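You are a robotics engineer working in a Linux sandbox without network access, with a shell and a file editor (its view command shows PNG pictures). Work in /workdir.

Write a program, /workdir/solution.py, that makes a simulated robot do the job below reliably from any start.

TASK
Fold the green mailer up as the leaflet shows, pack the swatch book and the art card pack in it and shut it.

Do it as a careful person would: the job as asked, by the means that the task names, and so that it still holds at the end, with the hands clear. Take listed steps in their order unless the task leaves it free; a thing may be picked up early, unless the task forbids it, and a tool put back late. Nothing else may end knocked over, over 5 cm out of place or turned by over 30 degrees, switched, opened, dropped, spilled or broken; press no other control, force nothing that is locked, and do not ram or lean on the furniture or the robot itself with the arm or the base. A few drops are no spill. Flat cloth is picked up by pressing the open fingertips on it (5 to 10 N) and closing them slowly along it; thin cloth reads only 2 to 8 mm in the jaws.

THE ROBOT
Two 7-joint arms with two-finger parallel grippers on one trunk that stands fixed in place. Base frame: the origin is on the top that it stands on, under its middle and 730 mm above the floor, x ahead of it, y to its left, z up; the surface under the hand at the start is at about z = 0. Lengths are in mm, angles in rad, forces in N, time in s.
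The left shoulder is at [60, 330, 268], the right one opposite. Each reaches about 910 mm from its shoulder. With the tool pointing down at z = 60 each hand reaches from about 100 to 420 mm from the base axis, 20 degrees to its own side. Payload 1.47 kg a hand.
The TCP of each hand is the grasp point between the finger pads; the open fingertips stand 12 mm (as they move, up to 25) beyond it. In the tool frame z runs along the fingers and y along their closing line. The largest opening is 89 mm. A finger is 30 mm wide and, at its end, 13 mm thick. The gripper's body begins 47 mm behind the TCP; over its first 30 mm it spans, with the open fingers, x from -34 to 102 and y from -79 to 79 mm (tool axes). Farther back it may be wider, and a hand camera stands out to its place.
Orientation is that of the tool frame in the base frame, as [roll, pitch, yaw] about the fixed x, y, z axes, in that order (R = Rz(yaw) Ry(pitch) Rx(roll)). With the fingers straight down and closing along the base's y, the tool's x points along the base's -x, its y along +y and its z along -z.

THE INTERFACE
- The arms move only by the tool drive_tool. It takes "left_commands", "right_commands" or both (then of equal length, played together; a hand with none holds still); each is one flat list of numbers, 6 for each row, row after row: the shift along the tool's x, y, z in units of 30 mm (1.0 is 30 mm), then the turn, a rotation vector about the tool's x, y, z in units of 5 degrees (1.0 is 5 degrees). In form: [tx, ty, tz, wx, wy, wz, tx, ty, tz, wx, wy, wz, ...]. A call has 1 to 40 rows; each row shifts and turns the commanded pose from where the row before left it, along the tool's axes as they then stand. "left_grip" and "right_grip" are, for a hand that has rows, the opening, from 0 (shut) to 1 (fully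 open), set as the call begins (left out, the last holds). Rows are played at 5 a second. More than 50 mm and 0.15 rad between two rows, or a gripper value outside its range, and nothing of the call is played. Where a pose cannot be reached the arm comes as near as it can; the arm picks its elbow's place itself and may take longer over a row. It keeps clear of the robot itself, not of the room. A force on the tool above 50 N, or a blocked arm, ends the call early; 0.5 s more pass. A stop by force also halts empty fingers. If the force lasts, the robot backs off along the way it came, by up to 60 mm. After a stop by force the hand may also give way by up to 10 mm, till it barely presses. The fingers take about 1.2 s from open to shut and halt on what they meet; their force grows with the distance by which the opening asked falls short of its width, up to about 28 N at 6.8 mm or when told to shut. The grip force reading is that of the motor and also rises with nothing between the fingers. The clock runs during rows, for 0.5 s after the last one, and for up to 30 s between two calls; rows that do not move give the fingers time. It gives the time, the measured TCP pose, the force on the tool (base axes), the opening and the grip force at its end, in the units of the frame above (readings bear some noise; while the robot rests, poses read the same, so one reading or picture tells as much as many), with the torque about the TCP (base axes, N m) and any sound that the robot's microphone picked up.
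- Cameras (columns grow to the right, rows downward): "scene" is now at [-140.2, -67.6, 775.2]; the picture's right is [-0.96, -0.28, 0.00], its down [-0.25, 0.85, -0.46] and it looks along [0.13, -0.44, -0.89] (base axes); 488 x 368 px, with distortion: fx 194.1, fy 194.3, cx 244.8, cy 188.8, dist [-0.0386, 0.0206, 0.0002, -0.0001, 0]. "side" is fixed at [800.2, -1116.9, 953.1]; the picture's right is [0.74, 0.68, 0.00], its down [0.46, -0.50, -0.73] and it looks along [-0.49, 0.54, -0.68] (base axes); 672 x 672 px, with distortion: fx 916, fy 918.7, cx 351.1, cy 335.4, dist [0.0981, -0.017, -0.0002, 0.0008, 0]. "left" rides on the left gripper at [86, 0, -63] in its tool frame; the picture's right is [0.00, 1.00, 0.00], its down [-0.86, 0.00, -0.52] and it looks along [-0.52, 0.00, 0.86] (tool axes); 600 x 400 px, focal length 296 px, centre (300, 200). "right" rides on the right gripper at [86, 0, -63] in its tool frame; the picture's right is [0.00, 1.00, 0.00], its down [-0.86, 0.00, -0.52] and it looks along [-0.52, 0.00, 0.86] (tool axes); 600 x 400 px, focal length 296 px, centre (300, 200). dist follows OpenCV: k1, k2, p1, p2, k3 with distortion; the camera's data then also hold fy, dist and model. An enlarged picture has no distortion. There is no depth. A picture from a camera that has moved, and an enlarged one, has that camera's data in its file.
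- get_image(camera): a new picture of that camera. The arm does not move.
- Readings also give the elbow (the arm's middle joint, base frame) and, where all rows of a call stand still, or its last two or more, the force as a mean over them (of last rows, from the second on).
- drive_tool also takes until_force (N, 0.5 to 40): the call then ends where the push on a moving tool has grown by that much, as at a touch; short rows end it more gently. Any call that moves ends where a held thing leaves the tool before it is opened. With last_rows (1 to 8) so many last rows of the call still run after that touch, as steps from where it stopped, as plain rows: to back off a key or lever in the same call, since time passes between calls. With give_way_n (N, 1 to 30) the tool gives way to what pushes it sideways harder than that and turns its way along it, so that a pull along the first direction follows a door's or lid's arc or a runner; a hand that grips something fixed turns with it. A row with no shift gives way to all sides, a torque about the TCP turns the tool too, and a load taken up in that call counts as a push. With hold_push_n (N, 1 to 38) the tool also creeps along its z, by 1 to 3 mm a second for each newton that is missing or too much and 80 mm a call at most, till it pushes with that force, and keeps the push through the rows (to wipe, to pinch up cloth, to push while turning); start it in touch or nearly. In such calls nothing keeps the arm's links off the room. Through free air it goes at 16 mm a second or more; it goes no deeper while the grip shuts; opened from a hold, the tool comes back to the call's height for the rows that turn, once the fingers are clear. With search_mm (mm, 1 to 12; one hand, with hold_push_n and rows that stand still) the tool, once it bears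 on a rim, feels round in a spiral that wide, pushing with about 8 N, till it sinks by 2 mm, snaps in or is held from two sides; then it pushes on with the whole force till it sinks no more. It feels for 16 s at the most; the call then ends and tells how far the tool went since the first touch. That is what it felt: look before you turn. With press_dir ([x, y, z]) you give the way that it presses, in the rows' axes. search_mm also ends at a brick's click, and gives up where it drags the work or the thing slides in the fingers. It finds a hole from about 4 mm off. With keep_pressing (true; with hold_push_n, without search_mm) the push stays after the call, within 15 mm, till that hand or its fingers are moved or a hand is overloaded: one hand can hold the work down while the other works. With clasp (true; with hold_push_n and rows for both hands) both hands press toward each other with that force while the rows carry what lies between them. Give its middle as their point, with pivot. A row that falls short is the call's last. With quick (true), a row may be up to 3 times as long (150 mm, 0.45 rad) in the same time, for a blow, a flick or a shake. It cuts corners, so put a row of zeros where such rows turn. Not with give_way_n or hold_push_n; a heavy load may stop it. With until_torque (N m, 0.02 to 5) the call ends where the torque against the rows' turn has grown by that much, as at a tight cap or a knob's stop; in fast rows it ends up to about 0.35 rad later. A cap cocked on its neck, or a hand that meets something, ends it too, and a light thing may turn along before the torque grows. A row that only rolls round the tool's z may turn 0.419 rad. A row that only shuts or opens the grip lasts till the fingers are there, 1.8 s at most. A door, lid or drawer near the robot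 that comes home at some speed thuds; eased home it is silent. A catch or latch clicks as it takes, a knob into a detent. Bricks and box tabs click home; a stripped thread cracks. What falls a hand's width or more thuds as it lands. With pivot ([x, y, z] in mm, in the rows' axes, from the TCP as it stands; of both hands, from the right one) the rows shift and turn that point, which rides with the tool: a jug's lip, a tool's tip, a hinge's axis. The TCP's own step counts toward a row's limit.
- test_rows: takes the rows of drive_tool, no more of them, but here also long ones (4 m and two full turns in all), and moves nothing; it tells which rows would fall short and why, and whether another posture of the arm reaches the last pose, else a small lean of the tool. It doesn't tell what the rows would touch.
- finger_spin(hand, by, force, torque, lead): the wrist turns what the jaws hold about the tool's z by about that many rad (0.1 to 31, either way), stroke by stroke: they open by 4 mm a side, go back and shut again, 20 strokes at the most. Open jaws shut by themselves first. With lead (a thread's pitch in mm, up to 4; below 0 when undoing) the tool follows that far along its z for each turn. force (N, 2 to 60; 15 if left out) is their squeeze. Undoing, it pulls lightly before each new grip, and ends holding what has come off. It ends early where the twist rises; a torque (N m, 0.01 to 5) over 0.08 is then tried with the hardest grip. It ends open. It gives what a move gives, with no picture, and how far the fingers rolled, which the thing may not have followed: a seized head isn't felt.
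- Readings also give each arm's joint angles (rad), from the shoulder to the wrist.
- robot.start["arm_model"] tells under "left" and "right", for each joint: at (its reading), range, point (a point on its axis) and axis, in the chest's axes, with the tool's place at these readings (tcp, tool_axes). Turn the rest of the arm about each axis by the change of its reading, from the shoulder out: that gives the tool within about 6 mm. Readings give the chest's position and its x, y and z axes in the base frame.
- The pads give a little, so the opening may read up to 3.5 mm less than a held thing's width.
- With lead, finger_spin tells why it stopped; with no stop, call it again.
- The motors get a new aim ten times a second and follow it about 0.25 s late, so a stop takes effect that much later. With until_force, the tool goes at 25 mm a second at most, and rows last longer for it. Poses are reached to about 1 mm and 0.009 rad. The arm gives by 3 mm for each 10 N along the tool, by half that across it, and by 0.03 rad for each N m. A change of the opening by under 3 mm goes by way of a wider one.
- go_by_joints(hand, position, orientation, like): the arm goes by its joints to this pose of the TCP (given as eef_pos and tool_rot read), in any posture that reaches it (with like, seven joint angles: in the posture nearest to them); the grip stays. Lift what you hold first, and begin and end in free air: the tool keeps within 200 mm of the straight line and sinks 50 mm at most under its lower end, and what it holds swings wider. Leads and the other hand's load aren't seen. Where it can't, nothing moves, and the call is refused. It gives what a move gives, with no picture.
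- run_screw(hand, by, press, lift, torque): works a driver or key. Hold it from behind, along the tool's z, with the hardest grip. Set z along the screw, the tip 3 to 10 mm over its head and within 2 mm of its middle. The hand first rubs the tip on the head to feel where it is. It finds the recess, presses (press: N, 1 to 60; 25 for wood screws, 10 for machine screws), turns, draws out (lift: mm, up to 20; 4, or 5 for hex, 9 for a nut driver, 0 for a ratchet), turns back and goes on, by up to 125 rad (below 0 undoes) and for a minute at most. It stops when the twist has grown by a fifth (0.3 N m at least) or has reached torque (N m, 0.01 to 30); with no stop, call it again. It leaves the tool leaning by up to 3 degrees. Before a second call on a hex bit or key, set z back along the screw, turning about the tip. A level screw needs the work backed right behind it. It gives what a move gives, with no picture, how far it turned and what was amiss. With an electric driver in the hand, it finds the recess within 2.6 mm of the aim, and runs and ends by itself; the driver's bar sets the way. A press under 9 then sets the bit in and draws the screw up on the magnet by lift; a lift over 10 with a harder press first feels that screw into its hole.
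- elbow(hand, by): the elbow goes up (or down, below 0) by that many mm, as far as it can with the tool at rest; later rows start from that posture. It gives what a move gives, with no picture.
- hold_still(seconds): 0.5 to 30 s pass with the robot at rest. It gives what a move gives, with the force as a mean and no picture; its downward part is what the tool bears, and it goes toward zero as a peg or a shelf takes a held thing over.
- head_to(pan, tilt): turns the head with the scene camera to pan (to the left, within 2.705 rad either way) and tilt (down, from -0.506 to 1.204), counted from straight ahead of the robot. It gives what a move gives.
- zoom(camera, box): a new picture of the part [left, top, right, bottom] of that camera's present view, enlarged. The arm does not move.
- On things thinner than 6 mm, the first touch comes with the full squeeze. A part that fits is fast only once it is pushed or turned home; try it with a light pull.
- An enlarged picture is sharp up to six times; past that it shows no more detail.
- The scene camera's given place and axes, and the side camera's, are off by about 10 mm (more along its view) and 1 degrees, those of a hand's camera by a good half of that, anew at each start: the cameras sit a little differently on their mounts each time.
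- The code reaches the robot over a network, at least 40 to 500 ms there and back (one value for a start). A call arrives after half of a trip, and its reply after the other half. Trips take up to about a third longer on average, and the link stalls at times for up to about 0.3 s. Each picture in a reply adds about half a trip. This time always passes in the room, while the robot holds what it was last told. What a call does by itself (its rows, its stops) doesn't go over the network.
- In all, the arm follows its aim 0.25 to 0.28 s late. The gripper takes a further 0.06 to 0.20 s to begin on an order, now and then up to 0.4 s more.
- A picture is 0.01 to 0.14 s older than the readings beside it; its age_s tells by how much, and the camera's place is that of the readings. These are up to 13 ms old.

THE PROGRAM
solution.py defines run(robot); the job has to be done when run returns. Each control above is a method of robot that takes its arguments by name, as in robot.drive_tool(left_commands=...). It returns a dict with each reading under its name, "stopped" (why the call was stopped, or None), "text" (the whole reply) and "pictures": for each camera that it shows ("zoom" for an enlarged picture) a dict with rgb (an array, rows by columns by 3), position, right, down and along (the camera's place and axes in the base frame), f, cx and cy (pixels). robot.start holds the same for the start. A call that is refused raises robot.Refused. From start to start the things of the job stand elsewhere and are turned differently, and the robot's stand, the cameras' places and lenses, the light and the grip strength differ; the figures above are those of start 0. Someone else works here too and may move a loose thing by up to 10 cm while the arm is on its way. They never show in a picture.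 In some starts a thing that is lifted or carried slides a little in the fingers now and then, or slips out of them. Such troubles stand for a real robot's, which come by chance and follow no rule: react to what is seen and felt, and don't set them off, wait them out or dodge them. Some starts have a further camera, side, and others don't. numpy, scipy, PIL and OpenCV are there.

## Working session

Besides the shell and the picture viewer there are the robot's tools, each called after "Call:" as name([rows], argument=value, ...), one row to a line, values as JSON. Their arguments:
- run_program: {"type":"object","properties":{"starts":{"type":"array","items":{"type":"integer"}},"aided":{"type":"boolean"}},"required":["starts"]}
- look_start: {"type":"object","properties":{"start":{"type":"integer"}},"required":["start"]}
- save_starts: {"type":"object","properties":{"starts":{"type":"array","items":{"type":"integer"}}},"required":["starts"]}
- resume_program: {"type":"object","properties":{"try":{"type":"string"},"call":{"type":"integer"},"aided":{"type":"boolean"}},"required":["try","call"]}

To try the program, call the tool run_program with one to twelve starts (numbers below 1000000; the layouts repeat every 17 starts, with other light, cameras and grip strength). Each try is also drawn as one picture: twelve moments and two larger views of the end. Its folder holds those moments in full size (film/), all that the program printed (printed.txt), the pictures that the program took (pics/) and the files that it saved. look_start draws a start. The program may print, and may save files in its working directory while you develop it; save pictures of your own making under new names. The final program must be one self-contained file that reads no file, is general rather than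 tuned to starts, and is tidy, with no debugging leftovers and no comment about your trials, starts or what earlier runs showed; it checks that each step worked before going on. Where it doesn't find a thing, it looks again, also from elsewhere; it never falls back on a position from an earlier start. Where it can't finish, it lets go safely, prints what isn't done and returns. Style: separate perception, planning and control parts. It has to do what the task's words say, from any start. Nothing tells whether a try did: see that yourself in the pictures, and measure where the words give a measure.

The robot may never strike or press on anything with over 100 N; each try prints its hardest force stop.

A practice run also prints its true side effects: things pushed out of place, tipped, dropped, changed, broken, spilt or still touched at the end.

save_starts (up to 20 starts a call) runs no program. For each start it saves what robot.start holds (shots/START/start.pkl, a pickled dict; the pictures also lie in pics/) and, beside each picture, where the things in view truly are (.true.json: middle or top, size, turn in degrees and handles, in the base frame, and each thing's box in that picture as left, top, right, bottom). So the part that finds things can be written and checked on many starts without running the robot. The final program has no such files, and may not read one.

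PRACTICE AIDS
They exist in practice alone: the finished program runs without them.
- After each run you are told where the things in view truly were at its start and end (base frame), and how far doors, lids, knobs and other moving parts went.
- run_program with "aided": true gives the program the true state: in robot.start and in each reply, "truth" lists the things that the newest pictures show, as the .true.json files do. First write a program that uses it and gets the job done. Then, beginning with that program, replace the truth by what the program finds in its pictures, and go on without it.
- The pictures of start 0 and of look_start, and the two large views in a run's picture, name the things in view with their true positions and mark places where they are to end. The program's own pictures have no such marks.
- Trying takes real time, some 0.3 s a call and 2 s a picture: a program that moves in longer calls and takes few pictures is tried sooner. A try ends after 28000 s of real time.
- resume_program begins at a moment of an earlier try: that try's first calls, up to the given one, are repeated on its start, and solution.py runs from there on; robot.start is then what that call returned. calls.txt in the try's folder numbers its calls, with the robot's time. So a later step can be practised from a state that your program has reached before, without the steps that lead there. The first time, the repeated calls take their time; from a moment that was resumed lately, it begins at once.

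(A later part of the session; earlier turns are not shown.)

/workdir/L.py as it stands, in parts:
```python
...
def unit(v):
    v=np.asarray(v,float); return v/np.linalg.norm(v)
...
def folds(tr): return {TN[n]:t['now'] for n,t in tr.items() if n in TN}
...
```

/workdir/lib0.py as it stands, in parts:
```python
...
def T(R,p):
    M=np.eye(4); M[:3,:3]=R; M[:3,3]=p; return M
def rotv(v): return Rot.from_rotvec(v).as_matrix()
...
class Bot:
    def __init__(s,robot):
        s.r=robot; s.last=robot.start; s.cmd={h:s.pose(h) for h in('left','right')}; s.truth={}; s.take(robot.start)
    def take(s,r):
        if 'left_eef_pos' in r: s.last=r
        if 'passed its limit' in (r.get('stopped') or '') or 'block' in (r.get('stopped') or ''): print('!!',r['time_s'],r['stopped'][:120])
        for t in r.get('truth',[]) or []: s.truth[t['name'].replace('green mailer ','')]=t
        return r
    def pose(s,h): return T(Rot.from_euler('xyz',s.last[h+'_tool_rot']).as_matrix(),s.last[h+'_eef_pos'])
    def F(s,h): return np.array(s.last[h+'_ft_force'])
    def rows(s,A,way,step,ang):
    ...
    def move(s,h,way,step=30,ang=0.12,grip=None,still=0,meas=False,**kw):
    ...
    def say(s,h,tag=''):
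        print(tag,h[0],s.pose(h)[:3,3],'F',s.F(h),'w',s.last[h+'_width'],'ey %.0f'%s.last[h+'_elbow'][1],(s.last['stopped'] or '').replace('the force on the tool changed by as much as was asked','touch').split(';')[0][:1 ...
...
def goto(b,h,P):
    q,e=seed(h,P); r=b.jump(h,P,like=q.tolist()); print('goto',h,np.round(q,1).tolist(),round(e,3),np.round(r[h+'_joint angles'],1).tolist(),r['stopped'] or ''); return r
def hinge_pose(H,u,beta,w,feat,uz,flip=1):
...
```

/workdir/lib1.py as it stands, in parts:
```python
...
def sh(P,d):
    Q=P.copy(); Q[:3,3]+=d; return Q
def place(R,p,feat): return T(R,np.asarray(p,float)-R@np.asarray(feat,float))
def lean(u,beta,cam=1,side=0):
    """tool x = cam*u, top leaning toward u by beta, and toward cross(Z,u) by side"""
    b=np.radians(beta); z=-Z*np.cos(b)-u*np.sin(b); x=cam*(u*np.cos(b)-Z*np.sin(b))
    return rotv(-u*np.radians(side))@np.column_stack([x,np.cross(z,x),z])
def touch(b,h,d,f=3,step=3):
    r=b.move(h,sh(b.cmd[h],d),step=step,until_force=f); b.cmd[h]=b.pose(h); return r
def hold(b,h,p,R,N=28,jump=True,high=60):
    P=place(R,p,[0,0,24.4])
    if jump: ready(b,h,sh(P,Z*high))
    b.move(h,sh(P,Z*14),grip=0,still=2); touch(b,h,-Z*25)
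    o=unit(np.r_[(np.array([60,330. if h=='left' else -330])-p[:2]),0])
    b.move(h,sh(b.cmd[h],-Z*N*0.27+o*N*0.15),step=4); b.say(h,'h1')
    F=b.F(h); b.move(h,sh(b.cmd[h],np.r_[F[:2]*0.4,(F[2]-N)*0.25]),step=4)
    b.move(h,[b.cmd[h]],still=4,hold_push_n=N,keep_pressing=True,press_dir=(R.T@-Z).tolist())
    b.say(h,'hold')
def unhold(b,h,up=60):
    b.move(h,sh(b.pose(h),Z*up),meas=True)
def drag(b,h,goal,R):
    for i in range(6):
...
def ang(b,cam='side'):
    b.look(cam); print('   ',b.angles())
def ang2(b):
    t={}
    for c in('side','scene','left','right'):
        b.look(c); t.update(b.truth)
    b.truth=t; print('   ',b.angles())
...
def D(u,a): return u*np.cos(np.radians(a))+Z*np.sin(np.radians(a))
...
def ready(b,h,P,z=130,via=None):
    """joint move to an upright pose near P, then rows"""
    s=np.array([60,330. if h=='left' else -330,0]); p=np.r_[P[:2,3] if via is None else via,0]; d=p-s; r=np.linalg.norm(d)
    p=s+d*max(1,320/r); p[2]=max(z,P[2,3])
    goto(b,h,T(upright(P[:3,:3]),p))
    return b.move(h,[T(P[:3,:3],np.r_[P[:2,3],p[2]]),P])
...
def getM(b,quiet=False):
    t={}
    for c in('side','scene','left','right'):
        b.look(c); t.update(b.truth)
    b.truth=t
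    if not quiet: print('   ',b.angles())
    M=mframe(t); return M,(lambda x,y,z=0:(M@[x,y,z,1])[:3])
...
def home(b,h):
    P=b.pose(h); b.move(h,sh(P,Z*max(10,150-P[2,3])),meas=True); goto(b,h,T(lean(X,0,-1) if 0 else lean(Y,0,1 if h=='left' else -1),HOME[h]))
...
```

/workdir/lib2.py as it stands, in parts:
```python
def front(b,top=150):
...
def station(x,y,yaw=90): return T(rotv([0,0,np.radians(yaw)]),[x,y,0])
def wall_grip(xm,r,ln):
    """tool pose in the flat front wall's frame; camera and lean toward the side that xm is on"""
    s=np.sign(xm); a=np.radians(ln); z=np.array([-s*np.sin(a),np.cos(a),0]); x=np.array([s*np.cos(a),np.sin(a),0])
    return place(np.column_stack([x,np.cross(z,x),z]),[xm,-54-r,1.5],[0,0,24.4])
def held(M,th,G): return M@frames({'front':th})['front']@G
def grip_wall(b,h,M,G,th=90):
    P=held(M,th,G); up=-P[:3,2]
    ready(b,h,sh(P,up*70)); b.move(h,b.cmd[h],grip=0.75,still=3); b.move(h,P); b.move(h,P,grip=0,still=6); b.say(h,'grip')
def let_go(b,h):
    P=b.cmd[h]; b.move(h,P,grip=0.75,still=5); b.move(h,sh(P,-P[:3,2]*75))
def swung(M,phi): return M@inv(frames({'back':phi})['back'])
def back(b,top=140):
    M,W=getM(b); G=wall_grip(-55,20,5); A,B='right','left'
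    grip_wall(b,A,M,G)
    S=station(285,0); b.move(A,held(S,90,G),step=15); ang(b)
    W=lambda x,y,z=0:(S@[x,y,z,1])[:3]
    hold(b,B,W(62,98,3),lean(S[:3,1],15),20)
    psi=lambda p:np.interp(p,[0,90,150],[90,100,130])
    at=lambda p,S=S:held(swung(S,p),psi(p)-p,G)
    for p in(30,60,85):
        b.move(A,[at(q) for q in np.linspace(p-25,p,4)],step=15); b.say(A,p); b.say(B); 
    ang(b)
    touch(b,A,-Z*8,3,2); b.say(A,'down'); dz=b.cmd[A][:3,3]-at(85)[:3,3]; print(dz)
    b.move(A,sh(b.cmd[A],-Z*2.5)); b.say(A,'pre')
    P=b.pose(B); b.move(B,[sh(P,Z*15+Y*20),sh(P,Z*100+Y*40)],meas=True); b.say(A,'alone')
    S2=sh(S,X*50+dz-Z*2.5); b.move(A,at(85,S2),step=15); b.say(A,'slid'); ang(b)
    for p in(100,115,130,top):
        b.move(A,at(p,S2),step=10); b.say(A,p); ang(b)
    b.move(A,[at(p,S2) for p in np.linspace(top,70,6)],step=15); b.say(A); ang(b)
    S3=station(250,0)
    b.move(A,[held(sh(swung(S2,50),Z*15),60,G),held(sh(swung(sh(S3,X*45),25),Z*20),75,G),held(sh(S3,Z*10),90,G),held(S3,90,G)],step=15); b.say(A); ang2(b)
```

View /workdir/v/m.png

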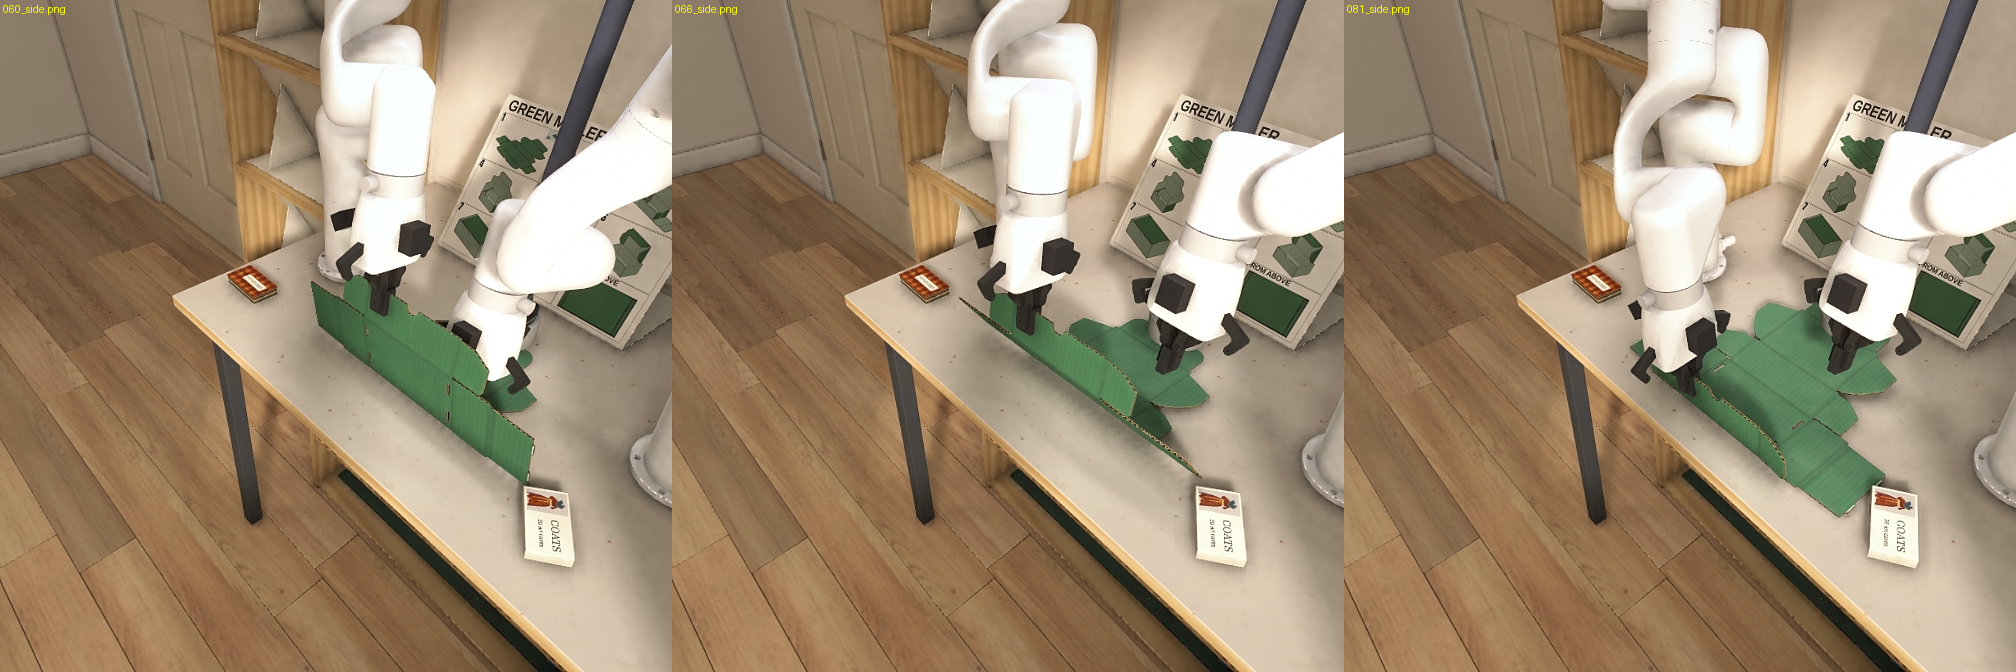

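```bash
cd /workdir
python3 - <<'E'
s=open('lib2.py').read()
i=s.index("def back(")
s=s[:i]+'''def back(b,cx=275):
    M,W=getM(b); G=wall_grip(-55,22,5); A,B='right','left'
    grip_wall(b,A,M,G)
    S=station(cx,0); b.move(A,held(S,90,G),step=15)
    W=lambda x,y,z=0:(S@[x,y,z,1])[:3]
    hold(b,B,W(62,98,3),lean(rotv(-Z*0.3)@S[:3,1],15),20)
    at=lambda p,psi,d=(0,0,0):held(sh(swung(S,p),np.array(d,float)),psi-p,G)
    b.move(A,[at(p,90+p/5) for p in np.linspace(10,90,9)],step=15); b.say(A,'swung'); ang(b)
    b.move(A,[at(p,90+p/5) for p in np.linspace(80,50,4)],step=20)
    P=b.pose(B); b.move(B,[sh(P,Z*15+Y*20),sh(P,Z*170+Y*60+X*60)],meas=True); home(b,B)
    d=305-(cx-54)
    b.move(A,[at(48,100,(d,0,3)),at(38,100,(d,0,80)),at(10,95,(25,0,45)),at(0,90,(0,0,5)),at(0,90)],step=20); ang(b)
    b.move(A,[at(0,p) for p in(105,120,133)],step=15); b.say(A,'over'); ang(b)
    b.move(A,[at(0,p) for p in(120,105,90,75)],step=15); let_go(b,A); ang2(b)
def back2(b,top=142):
    M,W=getM(b); A,B='right','left'; ex,u=M[:3,0],M[:3,1]; a0=folds(b.truth).get('back',46)
    hold(b,A,W(-192,0,3),lean(-ex,0),28)
    H=W(45,54,1.5); ft=[-16,0,24.4]
    def at(r,a,dz=0,ln=0,xm=0): return place(lean(u,ln),H+r*D(u,a)+2*D(u,a-90)+Z*dz+ex*xm,ft)
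    P=at(222,a0,-35); ready(b,B,sh(P,u*12+Z*60),via=[200,60]); b.move(B,sh(P,u*12),grip=0); b.say(B,'behind')
    b.move(B,[at(220,a,-35) for a in np.linspace(a0,85,6)],step=15); b.say(B,'up'); ang(b)
    b.move(B,[at(170,100,0,10),at(120,110,0,12),at(70,112,0,12),at(45,112,0,12,-30)],step=15); b.say(B,'low'); ang(b)
    for a in(125,135,top,top+6):
        b.move(B,[at(45,a-5,0,5,-30),at(45,a,0,0,-30)],step=8); b.say(B,a); ang(b)
    b.move(B,[at(45,a,0,12,-30) for a in(130,112)]+[at(60,100,0,20),at(100,85,0,25),at(150,72,0,25),at(230,68,0,10),sh(at(260,68,0,0),u*10)],step=15); ang(b)
    home(b,B); home(b,A); ang2(b)
'''
open('lib2.py','w').write(s)
s=open('lib0.py').read()
s=s.replace("print('goto',h,np.round(q,1).tolist(),round(e,3),np.round(r[h+'_joint angles'],1).tolist(),r['stopped'] or ''); return r","\n    if r['stopped'] or e>0.01: print('goto',h,e,r['stopped'])\n    return r")
open('lib0.py','w').write(s)
s=open('lib1.py').read()
s=s.replace("; b.say(h,'h1')","")
open('lib1.py','w').write(s)
E
cat > exp.py <<'E'
def run(robot):
    b=Bot(robot)
    goto(b,'right',T(lean(X,0,-1),[400,-250,200]))
    front(b,120)
    back(b)
    back2(b)
E
sh mk; python3 -c "import L"
```

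```text
(no output)
```

Call:
run_program(starts=[6], aided=true)

```text
start 6: the program ran to its end; ended at 165 s after 97 calls; force stops 1, the hardest at 52 N; side effects: none; picture: runs/031_start6/film.png
truly, at the start (base frame, mm): green mailer middle [265.0, -9.0, 2.0], turned 92.0 degrees; swatch book middle [246.0, -392.0, 9.0], turned 88.0 degrees; green mailer inside top [261.0, -9.0, 3.0], turned 92.0 degrees; art card pack middle [262.0, 266.0, 9.0], turned 38.0 degrees; green mailer right front ear middle [344.0, 104.0, 2.0], turned to -0.0 degrees (shut 90.0, open 0.0); green mailer front wall middle [349.0, -5.0, 2.0], turned to -0.0 degrees (shut 90.0, open 0.0); green mailer right outer wall middle [260.0, 110.0, 2.0], turned to -0.0 degrees (shut 90.0, open 0.0); green mailer right wall top middle [259.0, 144.0, 2.0], turned to 0.0 degrees (shut 90.0, open 0.0); green mailer right inner wall middle [257.0, 177.0, 2.0], turned to 0.0 degrees (shut 90.0, open 0.0); green mailer left front ear middle [353.0, -114.0, 2.0], turned to -0.0 degrees (shut 90.0, open 0.0); green mailer left inner wall middle [273.0, -195.0, 2.0], turned to 0.0 degrees (shut 90.0, open 0.0); green mailer right back ear middle [178.0, 96.0, 2.0], turned to 0.0 degrees (shut 90.0, open 0.0); green mailer left wall top middle [272.0, -161.0, 2.0], turned to 0.0 degrees (shut 90.0, open 0.0); green mailer back wall middle [181.0, -12.0, 2.0], turned to -0.0 degrees (shut 90.0, open 0.0); green mailer left outer wall middle [271.0, -128.0, 2.0], turned to -0.0 degrees (shut 90.0, open 0.0); green mailer left back ear middle [187.0, -121.0, 2.0], turned to 0.0 degrees (shut 90.0, open 0.0)
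truly, at the end (base frame, mm): green mailer middle [272.0, 2.0, 16.0], turned 90.0 degrees; swatch book middle [246.0, -392.0, 9.0], turned 88.0 degrees; green mailer inside top [268.0, 2.0, 16.0], turned 90.0 degrees; art card pack middle [262.0, 271.0, 9.0], turned 36.0 degrees; green mailer right front ear middle [328.0, 110.0, 59.0], turned to -0.0 degrees (shut 90.0, open 0.0); green mailer left front ear middle [328.0, -107.0, 59.0], turned to -0.0 degrees (shut 90.0, open 0.0); green mailer right inner wall middle [273.0, 188.0, 16.0], turned to 0.0 degrees (shut 90.0, open 0.0); green mailer left inner wall middle [272.0, -185.0, 16.0], turned to 0.1 degrees (shut 90.0, open 0.0); green mailer right wall top middle [273.0, 154.0, 16.0], turned to 0.0 degrees (shut 90.0, open 0.0); green mailer left wall top middle [272.0, -151.0, 16.0], turned to -0.2 degrees (shut 90.0, open 0.0); green mailer right outer wall middle [273.0, 121.0, 16.0], turned to 0.1 degrees (shut 90.0, open 0.0); green mailer left outer wall middle [272.0, -117.0, 16.0], turned to 0.0 degrees (shut 90.0, open 0.0); green mailer front wall middle [328.0, 2.0, 60.0], turned to 67.5 degrees (shut 90.0, open 0.0); green mailer right back ear middle [191.0, 110.0, 3.0], turned to 1.1 degrees (shut 90.0, open 0.0); green mailer left back ear middle [191.0, -107.0, 3.0], turned to 0.1 degrees (shut 90.0, open 0.0); green mailer right lid wing middle [107.0, 101.0, 3.0], turned to 0.7 degrees (shut 90.0, open 0.0)
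truly, parts that move: green mailer right front ear turns from 90 (shut) to 0 (open) degrees: -0 at the start, -0 to -0 on the way, -0 at the end; green mailer front wall turns from 90 (shut) to 0 (open) degrees: -0 at the start, -0 to 130.7 on the way, 67.5 at the end; green mailer right outer wall turns from 90 (shut) to 0 (open) degrees: -0 at the start, -0 to 0.9 on the way, 0.1 at the end; green mailer right wall top turns from 90 (shut) to 0 (open) degrees: 0 at the start, 0 to 0 on the way, 0 at the end; green mailer right inner wall turns from 90 (shut) to 0 (open) degrees: 0 at the start, 0 to 0 on the way, 0 at the end; green mailer left front ear turns from 90 (shut) to 0 (open) degrees: -0 at the start, -0 to -0 on the way, -0 at the end; green mailer left inner wall turns from 90 (shut) to 0 (open) degrees: 0 at the start, -0.3 to 0.2 on the way, 0.1 at the end; green mailer right back ear turns from 90 (shut) to 0 (open) degrees: 0 at the start, 0 to 1.4 on the way, 1.1 at the end
w 0.2 ey -304 
    front=109 ?tuck,wing+,inner+,wing- M=[264.0, -9.0, 2.0] 92.0 tilt 0
    front=56 ?tuck,wing-,top-,inner- M=[264.0, -9.0, 2.0] 92.0 tilt 0
    front=56 ?lid,tuck,wing+,wing- M=[264.0, -8.0, 2.0] 92.0 tilt 0
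grip r [322.4 -63.2  53.9] F [-2.7  1.5  9.2] w 3.0 ey -291 
!! 76.1 stopped in row 3 (left hand): the force on the tool passed its limit at 52 N (the readings are from after the stop); the
hold l [169.6  67.   30.1] F [-1.2  2.6  5.8] w 0.0 ey 322 stopped in row 3 (left hand): the force on the tool passed its limit at 52 N (the readings are from after the stop)
swung r [208.9 -55.8 161.1] F [ 1.9 -0.7  1.6] w 3.2 ey -424 
    front=21 back=85 lid=2 ?tuck,bear-,wing-,inner- M=[224.0, 2.0, 58.0] 89.0 tilt 88
    front=89 back=10 ?lid,tuck,wing+,wing- M=[275.0, 3.0, 2.0] 90.0 tilt 0
over r [300.  -56.6  43.9] F [ 0.2 -0.4  1. ] w 2.9 ey -177 
    front=131 back=11 lid=-3 ?tuck,wing+,top+,inner+ M=[282.0, 1.0, 3.0] 90.0 tilt 2
    front=68 back=17 ?lid,tuck,wing+,wing- M=[272.0, 2.0, 16.0] 90.0 tilt 16
    front=68 back=17 ?lid,tuck,wing+,wing- M=[272.0, 2.0, 16.0] 90.0 tilt 16
hold r [ 272.5 -190.    26.8] F [-7.9  1.2 30.3] w 0.0 ey -338 
SHORT left hand out of reach, approached as far as the arm can: row 7 (row 7: the arm would meet the robot's body; short by 21.0 mm and 0.0 rad)
SHORT left hand out of reach, approached as far as the arm can: row 1 (row 1: the arm would meet the robot's body; short by 28.0 mm and 0.0 rad)
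behind l [ 23.7  46.  126.8] F [ 0.4 -0.8  0.4] w 0.0 ey 424 
up l [227.5  47.8 283.8] F [-0.3 -0.1 -0.9] w 0.0 ey 423 
    front=68 back=9 lid=-2 ?tuck,wing+,top+,inner+ M=[275.0, 2.0, 2.0] 90.0 tilt 0
low l [258.9  17.3 138.5] F [-0.5 -0.1  0.2] w 0.0 ey 353 
    front=68 back=9 lid=-2 ?tuck,wing+,top+,inner+ M=[275.0, 2.0, 2.0] 90.0 tilt 0
125 l [274.   17.4 137.1] F [ 0.2  0.3 -0.6] w 0.0 ey 330 
    front=68 back=9 ?lid,tuck,wing+,inner+ M=[275.0, 2.0, 2.0] 90.0 tilt 0
135 l [280.8  17.8 133.4] F [ 0.2  0.2 -0.8] w 0.0 ey 326 
    front=68 back=9 ?lid,tuck,wing+,inner+ M=[275.0, 2.0, 2.0] 90.0 tilt 0
142 l [283.3  17.  129.3] F [ 1.7 -0.1 -0.8] w 0.0 ey 321 
    front=68 back=9 ?lid,tuck,wing+,inner+ M=[275.0, 2.0, 2.0] 90.0 tilt 0
148 l [286.1  16.5 125.4] F [ 0.3 -0.1 -0.6] w 0.0 ey 320 
    front=68 back=9 ?lid,tuck,wing+,inner+ M=[275.0, 2.0, 2.0] 90.0 tilt 0
    front=68 back=9 lid=-2 ?bear+,wing+,top+,inner+ M=[275.0, 2.0, 2.0] 90.0 tilt 0
    front=68 ?back,lid,tuck,wing- M=[272.0, 2.0, 16.0] 90.0 tilt 15
```

```bash
cd /workdir; ls runs/031_start6/film/; grep -n "get_image\|go_by" runs/031_start6/calls.txt | sed -n 1,50p | awk '{printf "%s:%s:%s ", $1,$2,substr($4,1,2)}'; echo; ls runs/031_start6/pics/*side.png | xargs -n1 basename | tr '\n' ' '
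```

```text
00_0s.png
01_15s.png
02_27s.png
03_44s.png
04_52s.png
05_73s.png
06_86s.png
07_107s.png
08_111s.png
09_131s.png
10_153s.png
11_165s.png
1:1:1.8:go 2:2:2.0:ge 3:3:2.5:ge 4:4:2.8:ge 5:5:3.1:ge 6:6:4.9:go 13:13:17.1:go 21:21:28.8:ge 23:23:32.7:ge 25:25:36.0:ge 27:27:43.8:go 28:28:44.0:ge 29:29:44.4:ge 30:30:44.7:ge 31:31:45.0:ge 32:32:52.0:go 38:38:67.3:go 46:46:80.8:ge 50:50:92.2:go 52:52:97.0:ge 54:54:101.3:ge 58:58:108.8:ge 59:59:109.2:ge 60:60:109.5:ge 61:61:109.9:ge 62:62:110.2:ge 63:63:110.6:ge 64:64:110.9:ge 65:65:111.3:ge 66:66:114.1:go 73:73:129.2:go 77:77:137.5:ge 79:79:141.6:ge 81:81:143.3:ge 83:83:144.9:ge 85:85:146.4:ge 87:87:148.0:ge 89:89:153.5:ge 91:91:159.9:go 93:93:163.0:go 94:94:163.3:ge 95:95:163.6:ge 96:96:164.0:ge 97:97:164.3:ge 
000_side.png 002_side.png 025_side.png 028_side.png 030_side.png 035_side.png 058_side.png 066_side.png 069_side.png 074_side.png 078_side.png 096_side.png 099_side.png 101_side.png 103_side.png 105_side.png 107_side.png 110_side.png 116_side.png 
```

View /workdir/runs/031_start6/film.png

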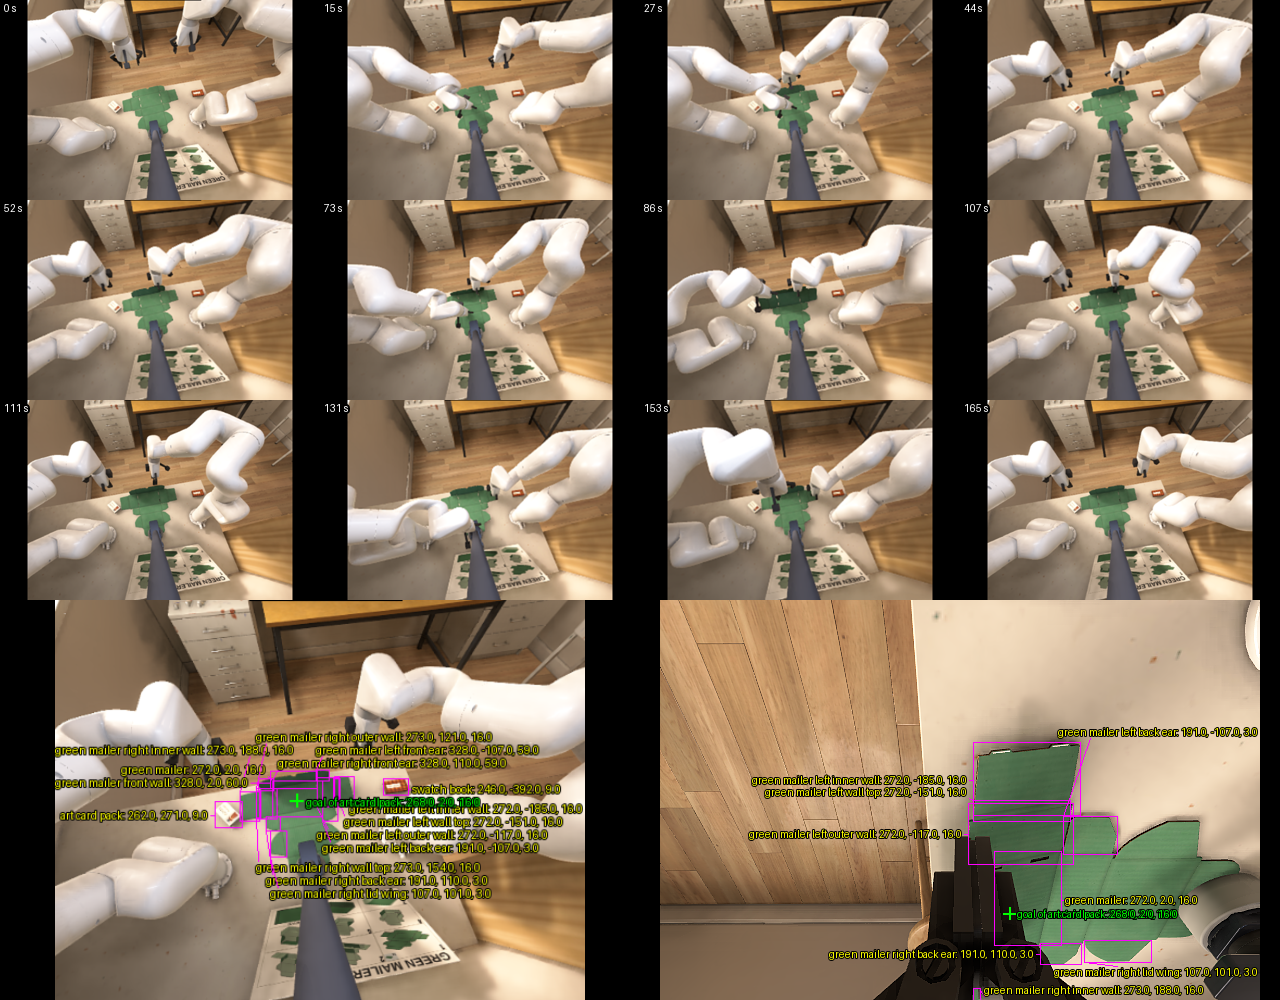

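```bash
cd /workdir
python3 - <<'E'
s=open('lib1.py').read()
i=s.index("def hold(");j=s.index("def unhold")
s=s[:i]+'''def hold(b,h,p,R,N=28,jump=True,high=60):
    P=place(R,p,[0,0,24.4])
    if jump: ready(b,h,sh(P,Z*high))
    b.move(h,sh(P,Z*14),grip=0,still=2); touch(b,h,-Z*25,5)
    o=unit(np.r_[(np.array([60,330. if h=='left' else -330])-p[:2]),0])
    b.move(h,sh(b.cmd[h],-Z*N*0.24+o*N*0.15),step=4)
    for i in range(4):
        F=b.F(h); b.move(h,sh(b.cmd[h],np.r_[F[:2]*0.4,(F[2]-N)*0.22]),step=4)
        if b.F(h)[2]>0.85*N: break
    b.move(h,[b.cmd[h]],still=3,hold_push_n=N,keep_pressing=True,press_dir=(R.T@-Z).tolist())
    b.say(h,'hold')
'''+s[j:]
open('lib1.py','w').write(s)
s=open('lib2.py').read()
i=s.index("    d=305-(cx-54)")
s=s[:i]+'''    d=np.array([285-cx,-120,0])
    b.move(A,[at(50,100,d)]+[at(p,90+p/5,d) for p in(40,25,12,0)],step=20); ang(b)
    b.move(A,[at(0,60,d)],step=15); let_go(b,A); ang2(b)
def back2(b,top=142):
    M,W=getM(b); A,B='left','right'; ex,u=M[:3,0],M[:3,1]; a0=folds(b.truth).get('back',42)
    hold(b,A,W(192,0,3),lean(ex,0),28)
    H=W(20,54,1.5); ft=[-16,0,24.4]
    def at(r,a,dz=0,ln=0,xm=0): return place(lean(u,ln),H+r*D(u,a)+2*D(u,a-90)+Z*dz+ex*xm,ft)
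    P=at(222,a0,-35); ready(b,B,sh(P,u*12+Z*80),via=[250,-80]); b.move(B,sh(P,u*12),grip=0); b.say(B,'behind')
    b.move(B,[at(220,a,-35) for a in np.linspace(a0,85,6)],step=15); b.say(B,'up'); ang(b)
    b.move(B,[at(170,100,0,10),at(120,110,0,12),at(70,112,0,12),at(45,112,0,12)],step=15); b.say(B,'low'); ang(b)
    for a in(125,135,top,top+6):
        b.move(B,[at(45,a-5,0,5),at(45,a,0,0)],step=8); b.say(B,a); ang(b)
    b.move(B,[at(45,a,0,12) for a in(130,112)]+[at(60,100,0,20),at(100,85,0,25),at(150,72,0,25),at(230,68,0,10),at(270,72,0,0)],step=15); ang(b)
    home(b,B)
def front2(b,top=150):
    M,W=getM(b); B='right'; ex,u=M[:3,0],-M[:3,1]; H=W(0,-54,1.5); ft=[16,0,24.4]
    at=lambda x,z: place(lean(u,0,-1),H+u*x+Z*z,ft)
    def pt(a):
        p=42*D(X,a)+1.5*D(X,a-90); return at(p[0],p[2])
    goto(b,B,T(lean(u,0,1),[380,-120,160]))
    at=lambda x,z: place(lean(u,0,1),H+u*x+Z*z,[-16,0,24.4])
    b.move(B,[at(55,90),at(55,15)]); b.move(B,[at(40,22),at(20,38)]+[pt(a) for a in(90,110,125)],step=12); ang(b)
    for a in(135,142,top):
        b.move(B,pt(a),step=8); b.say(B,a); ang(b)
    b.move(B,[pt(a) for a in(125,110,90)]+[at(30,45),at(35,110)]); home(b,'left'); ang2(b)
'''
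open('lib2.py','w').write(s)
E
cat > exp.py <<'E'
def run(robot):
    b=Bot(robot)
    goto(b,'right',T(lean(X,0,-1),[400,-250,200]))
    front(b,120)
    back(b)
    back2(b)
    front2(b)
E
sh mk; python3 -c "import L"
```

```text
(no output)
```

Call:
run_program(starts=[6], aided=true)

```text
start 6: the program ran to its end; ended at 173 s after 113 calls; force stops 1, the hardest at 54 N; side effects: none; picture: runs/032_start6/film.png
truly, at the start (base frame, mm): green mailer middle [265.0, -9.0, 2.0], turned 92.0 degrees; swatch book middle [246.0, -392.0, 9.0], turned 88.0 degrees; green mailer inside top [261.0, -9.0, 3.0], turned 92.0 degrees; art card pack middle [262.0, 266.0, 9.0], turned 38.0 degrees; green mailer right front ear middle [344.0, 104.0, 2.0], turned to -0.0 degrees (shut 90.0, open 0.0); green mailer front wall middle [349.0, -5.0, 2.0], turned to -0.0 degrees (shut 90.0, open 0.0); green mailer right outer wall middle [260.0, 110.0, 2.0], turned to -0.0 degrees (shut 90.0, open 0.0); green mailer right wall top middle [259.0, 144.0, 2.0], turned to 0.0 degrees (shut 90.0, open 0.0); green mailer right inner wall middle [257.0, 177.0, 2.0], turned to 0.0 degrees (shut 90.0, open 0.0); green mailer left front ear middle [353.0, -114.0, 2.0], turned to -0.0 degrees (shut 90.0, open 0.0); green mailer left inner wall middle [273.0, -195.0, 2.0], turned to 0.0 degrees (shut 90.0, open 0.0); green mailer right back ear middle [178.0, 96.0, 2.0], turned to 0.0 degrees (shut 90.0, open 0.0); green mailer left wall top middle [272.0, -161.0, 2.0], turned to 0.0 degrees (shut 90.0, open 0.0); green mailer back wall middle [181.0, -12.0, 2.0], turned to -0.0 degrees (shut 90.0, open 0.0); green mailer left outer wall middle [271.0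, -128.0, 2.0], turned to -0.0 degrees (shut 90.0, open 0.0); green mailer left back ear middle [187.0, -121.0, 2.0], turned to 0.0 degrees (shut 90.0, open 0.0)
truly, at the end (base frame, mm): green mailer middle [214.0, -118.0, 2.0], turned 82.0 degrees; swatch book middle [246.0, -392.0, 9.0], turned 88.0 degrees; green mailer inside top [210.0, -117.0, 3.0], turned 82.0 degrees; art card pack middle [263.0, 268.0, 9.0], turned 38.0 degrees; green mailer front wall middle [285.0, -128.0, 26.0], turned to 54.4 degrees (shut 90.0, open 0.0); green mailer right front ear middle [300.0, -20.0, 25.0], turned to 0.0 degrees (shut 90.0, open 0.0); green mailer left front ear middle [269.0, -235.0, 25.0], turned to -0.0 degrees (shut 90.0, open 0.0); green mailer right outer wall middle [231.0, 0.0, 2.0], turned to 0.0 degrees (shut 90.0, open 0.0); green mailer right wall top middle [236.0, 34.0, 2.0], turned to 0.0 degrees (shut 90.0, open 0.0); green mailer left outer wall middle [198.0, -235.0, 2.0], turned to 0.0 degrees (shut 90.0, open 0.0); green mailer right inner wall middle [240.0, 67.0, 2.0], turned to -0.0 degrees (shut 90.0, open 0.0); green mailer back wall middle [136.0, -106.0, 18.0], turned to 33.4 degrees (shut 90.0, open 0.0); green mailer left wall top middle [193.0, -269.0, 2.0], turned to 0.0 degrees (shut 90.0, open 0.0); green mailer right back ear middle [152.0, 1.0, 18.0], turned to 1.2 degrees (shut 90.0, open 0.0); green mailer left inner wall middle [188.0, -302.0, 2.0], turned to 0.0 degrees (shut 90.0, open 0.0); green mailer left back ear middle [122.0, -214.0, 18.0], turned to 0.1 degrees (shut 90.0, open 0.0)
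truly, parts that move: green mailer right front ear turns from 90 (shut) to 0 (open) degrees: -0 at the start, -0 to -0 on the way, 0 at the end; green mailer front wall turns from 90 (shut) to 0 (open) degrees: -0 at the start, -0 to 110.5 on the way, 54.4 at the end; green mailer right outer wall turns from 90 (shut) to 0 (open) degrees: -0 at the start, -0 to 0.3 on the way, 0 at the end; green mailer right wall top turns from 90 (shut) to 0 (open) degrees: 0 at the start, -0.2 to 0 on the way, 0 at the end; green mailer right inner wall turns from 90 (shut) to 0 (open) degrees: 0 at the start, 0 to 0.2 on the way, -0 at the end; green mailer left front ear turns from 90 (shut) to 0 (open) degrees: -0 at the start, -0 to -0 on the way, -0 at the end; green mailer left inner wall turns from 90 (shut) to 0 (open) degrees: 0 at the start, 0 to 0 on the way, 0 at the end; green mailer right back ear turns from 90 (shut) to 0 (open) degrees: 0 at the start, 0 to 1.3 on the way, 1.2 at the end
  2.9 26.9] w 0.3 ey 287 
!! 126.1 stopped in row 5 (right hand): the arm was blocked (upper arm on something outside); the commanded pose is now the measu
!! 128.4 stopped in row 3 (right hand): the arm was blocked (upper arm on something outside); the commanded pose is now the measu
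behind r [150.4 -69.7 176.8] F [-0.1 -0.4  0. ] w 0.2 ey -437 stopped in row 3 (right hand): the arm was blocked (upper arm on something outside)
!! 130.6 stopped in row 4 (right hand): the arm was blocked (upper arm on something outside); the commanded pose is now the measu
up r [133.7 -65.  161.9] F [ 1.3  0.6 -0.3] w 0.2 ey -433 stopped in row 4 (right hand): the arm was blocked (upper arm on something outside)
    front=54 back=34 ?fear-,outer-,top-,inner- M=[284.0, -121.0, 2.0] 90.0 tilt 0
low r [ 224.  -101.    63.6] F [ 0.4  0.9 -0.5] w 0.2 ey -360 
    front=54 back=34 ?fear-,outer-,top-,inner- M=[284.0, -121.0, 2.0] 90.0 tilt 0
125 r [ 237.6 -101.5   62.6] F [ 0.5 -1.5 -0.2] w 0.2 ey -348 
    front=54 back=34 ?tuck,fear-,top-,inner- M=[284.0, -121.0, 2.0] 90.0 tilt 0
135 r [ 243.8 -101.8   59.1] F [0.3 0.3 0.5] w 0.2 ey -343 
    front=54 back=34 ?tuck,fear-,top-,inner- M=[284.0, -121.0, 2.0] 90.0 tilt 0
142 r [ 247.1 -101.1   56.4] F [ 0.  -0.1  0.7] w 0.2 ey -338 
    front=54 back=34 ?tuck,fear-,top-,inner- M=[284.0, -121.0, 2.0] 90.0 tilt 0
148 r [ 249.1 -101.2   52.5] F [ 0.1  0.5 -0.1] w 0.2 ey -334 
    front=54 back=34 ?tuck,fear-,top-,inner- M=[284.0, -121.0, 2.0] 90.0 tilt 0
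!! 145.5 stopped in row 10 (right hand): the arm was blocked (upper arm on something outside); the commanded pose is now the meas
    front=54 back=34 ?fear-,outer-,top-,inner- M=[284.0, -121.0, 2.0] 90.0 tilt 0
!! 147.1 stopped in row 2 (right hand): the arm was blocked (upper arm on something outside); the commanded pose is now the measu
    front=54 back=34 ?lid,tuck,bear-,wing- M=[284.0, -121.0, 2.0] 90.0 tilt 0
    front=59 back=32 ?lid,tuck,wing-,inner- M=[226.0, -118.0, 2.0] 81.0 tilt 0
135 r [ 325.1 -119.    57.4] F [ 0.  -0.6 -0.5] w 0.2 ey -308 
    front=58 back=32 ?lid,tuck,wing-,inner- M=[220.0, -117.0, 2.0] 82.0 tilt 0
142 r [ 323.2 -119.6   54.2] F [-0.1 -0.7  0.2] w 0.2 ey -312 
    front=58 back=33 ?lid,tuck,wing-,inner- M=[218.0, -118.0, 2.0] 82.0 tilt 0
150 r [ 319.  -119.9   50. ] F [0.7 0.5 0.6] w 0.2 ey -311 
    front=58 back=33 ?lid,tuck,wing-,inner- M=[215.0, -118.0, 2.0] 82.0 tilt 0
    front=54 back=33 ?lid,tuck,wing+,wing- M=[214.0, -118.0, 2.0] 82.0 tilt 0
```

```bash
cd /workdir
python3 - <<'E'
s=open('lib2.py').read()
s=s.replace("A,B='left','right'; ex,u=M[:3,0],M[:3,1]; a0=folds(b.truth).get('back',42)\n    hold(b,A,W(192,0,3),lean(ex,0),28)\n    H=W(20,54,1.5)","A,B='right','left'; ex,u=M[:3,0],M[:3,1]; a0=folds(b.truth).get('back',34)-2\n    hold(b,A,W(-192,-10,3),lean(-ex,0,1,0) if 0 else rotv(Y*0.15)@lean(-ex,0),28)\n    H=W(-10,54,1.5)")
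s=s.replace("via=[250,-80]","via=[220,-60]")
s=s.replace("M,W=getM(b); B='right'; ex,u=M[:3,0],-M[:3,1]; H=W(0,-54,1.5)","M,W=getM(b); B='left'; ex,u=M[:3,0],-M[:3,1]; H=W(-25,-54,1.5)")
s=s.replace("[at(30,45),at(35,110)]); home(b,'left')","[at(30,45),at(35,110)]); home(b,'left'); home(b,'right')")
s=s.replace("b.move(B,[at(55,90),at(55,15)]); b.move(B,[at(40,22)","b.move(B,[at(55,90),at(55,20)]); b.move(B,[at(40,25)")
open('lib2.py','w').write(s)
s=open('lib0.py').read()
s=s.replace("        if 'left_eef_pos' in r: s.last=r\n","        if 'left_eef_pos' in r:\n            s.last=r\n            for h in('left','right'):\n                if abs(r[h+'_elbow'][1])>412 and r['time_s']>6 and s.ey.get(h,0)<abs(r[h+'_elbow'][1])-3: print('ELBOW',h,r['time_s'],r[h+'_elbow'])\n                s.ey[h]=abs(r[h+'_elbow'][1])\n").replace("s.r=robot;","s.r=robot; s.ey={};")
open('lib0.py','w').write(s)
E
sh mk; python3 -c "import L"; grep -n "" runs/032_start6/calls.txt | sed -n 54,68p; head -c 1500 runs/032_start6/printed.txt
```

```text
54:54 97.5 s get_image
55:55 99.3 s drive_tool
56:56 102.1 s drive_tool
57:57 103.7 s drive_tool
58:58 104.0 s get_image
59:59 104.3 s get_image
60:60 104.8 s get_image
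61:61 105.1 s get_image
62:62 105.5 s get_image
63:63 105.9 s get_image
64:64 106.3 s get_image
65:65 106.6 s get_image
66:66 108.5 s go_by_joints
67:67 109.8 s drive_tool
68:68 111.3 s drive_tool
     ?lid,tuck,wing+,wing- M=[265.0, -9.0, 2.0] 92.0 tilt 0
hold l [227.8  10.8  30.6] F [-3.   2.6 32.4] w 0.3 ey 280 
table r [402.5 -24.5  21.3] F [-0.2 -0.5 -0.3] w 0.2 ey -231 
edge r [396.  -25.1  22.8] F [ 0.1  0.5 -0.1] w 0.2 ey -237 stopped in row 7 (right hand): touch
pre r [395.5 -25.4  23. ] F [13.3 -1.1  1.4] w 0.2 ey -239 
    front=12 ?tuck,wing-,top-,inner- M=[265.0, -9.0, 2.0] 92.0 tilt 0
top r [324.1 -72.5  60.1] F [3.3 0.  4.9] w 0.2 ey -304 
    front=110 ?tuck,wing+,inner+,wing- M=[264.0, -9.0, 2.0] 92.0 tilt 0
    front=57 ?tuck,wing-,top-,inner- M=[265.0, -9.0, 2.0] 92.0 tilt 0
    front=57 ?lid,tuck,wing+,wing- M=[264.0, -9.0, 2.0] 92.0 tilt 0
grip r [322.5 -63.6  53.9] F [-1.3  1.2  8. ] w 2.8 ey -294 
!! 77.8 stopped in row 4 (left hand): the force on the tool passed its limit at 54 N (the readings are from after the stop); the
hold l [169.   67.2  30. ] F [-1.6  1.2  7.5] w 0.3 ey 322 stopped in row 4 (left hand): the force on the tool passed its limit at 54 N (the readings are from after the stop)
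swung r [209.1 -57.3 160.5] F [ 3.1 -1.9  1.8] w 3.3 ey -428 
    front=21 back=86 ?tuck,bear-,wing-,inner- M=[224.0, 0.0, 57.0] 89.0 tilt 87
    front=90 back=35 ?tuck,wing+,top+,inner+ M=[287.0, -120.0, 2.0] 90.0 tilt 0
    front=54 back=34 ?lid,tuck,bear+,wing+ M=[284.0, -121.0, 2.0] 90.0 tilt 0
    front=54 back=34 ?lid,tuck,bear+,wing+ M=[284.0, -121.0, 2.0] 90.0 tilt 0
hold l [283.   71.3  26.8] F [-3.6  2.9 26.9] w 0.3 ey 287 
!! 126.1 stopped in r
```

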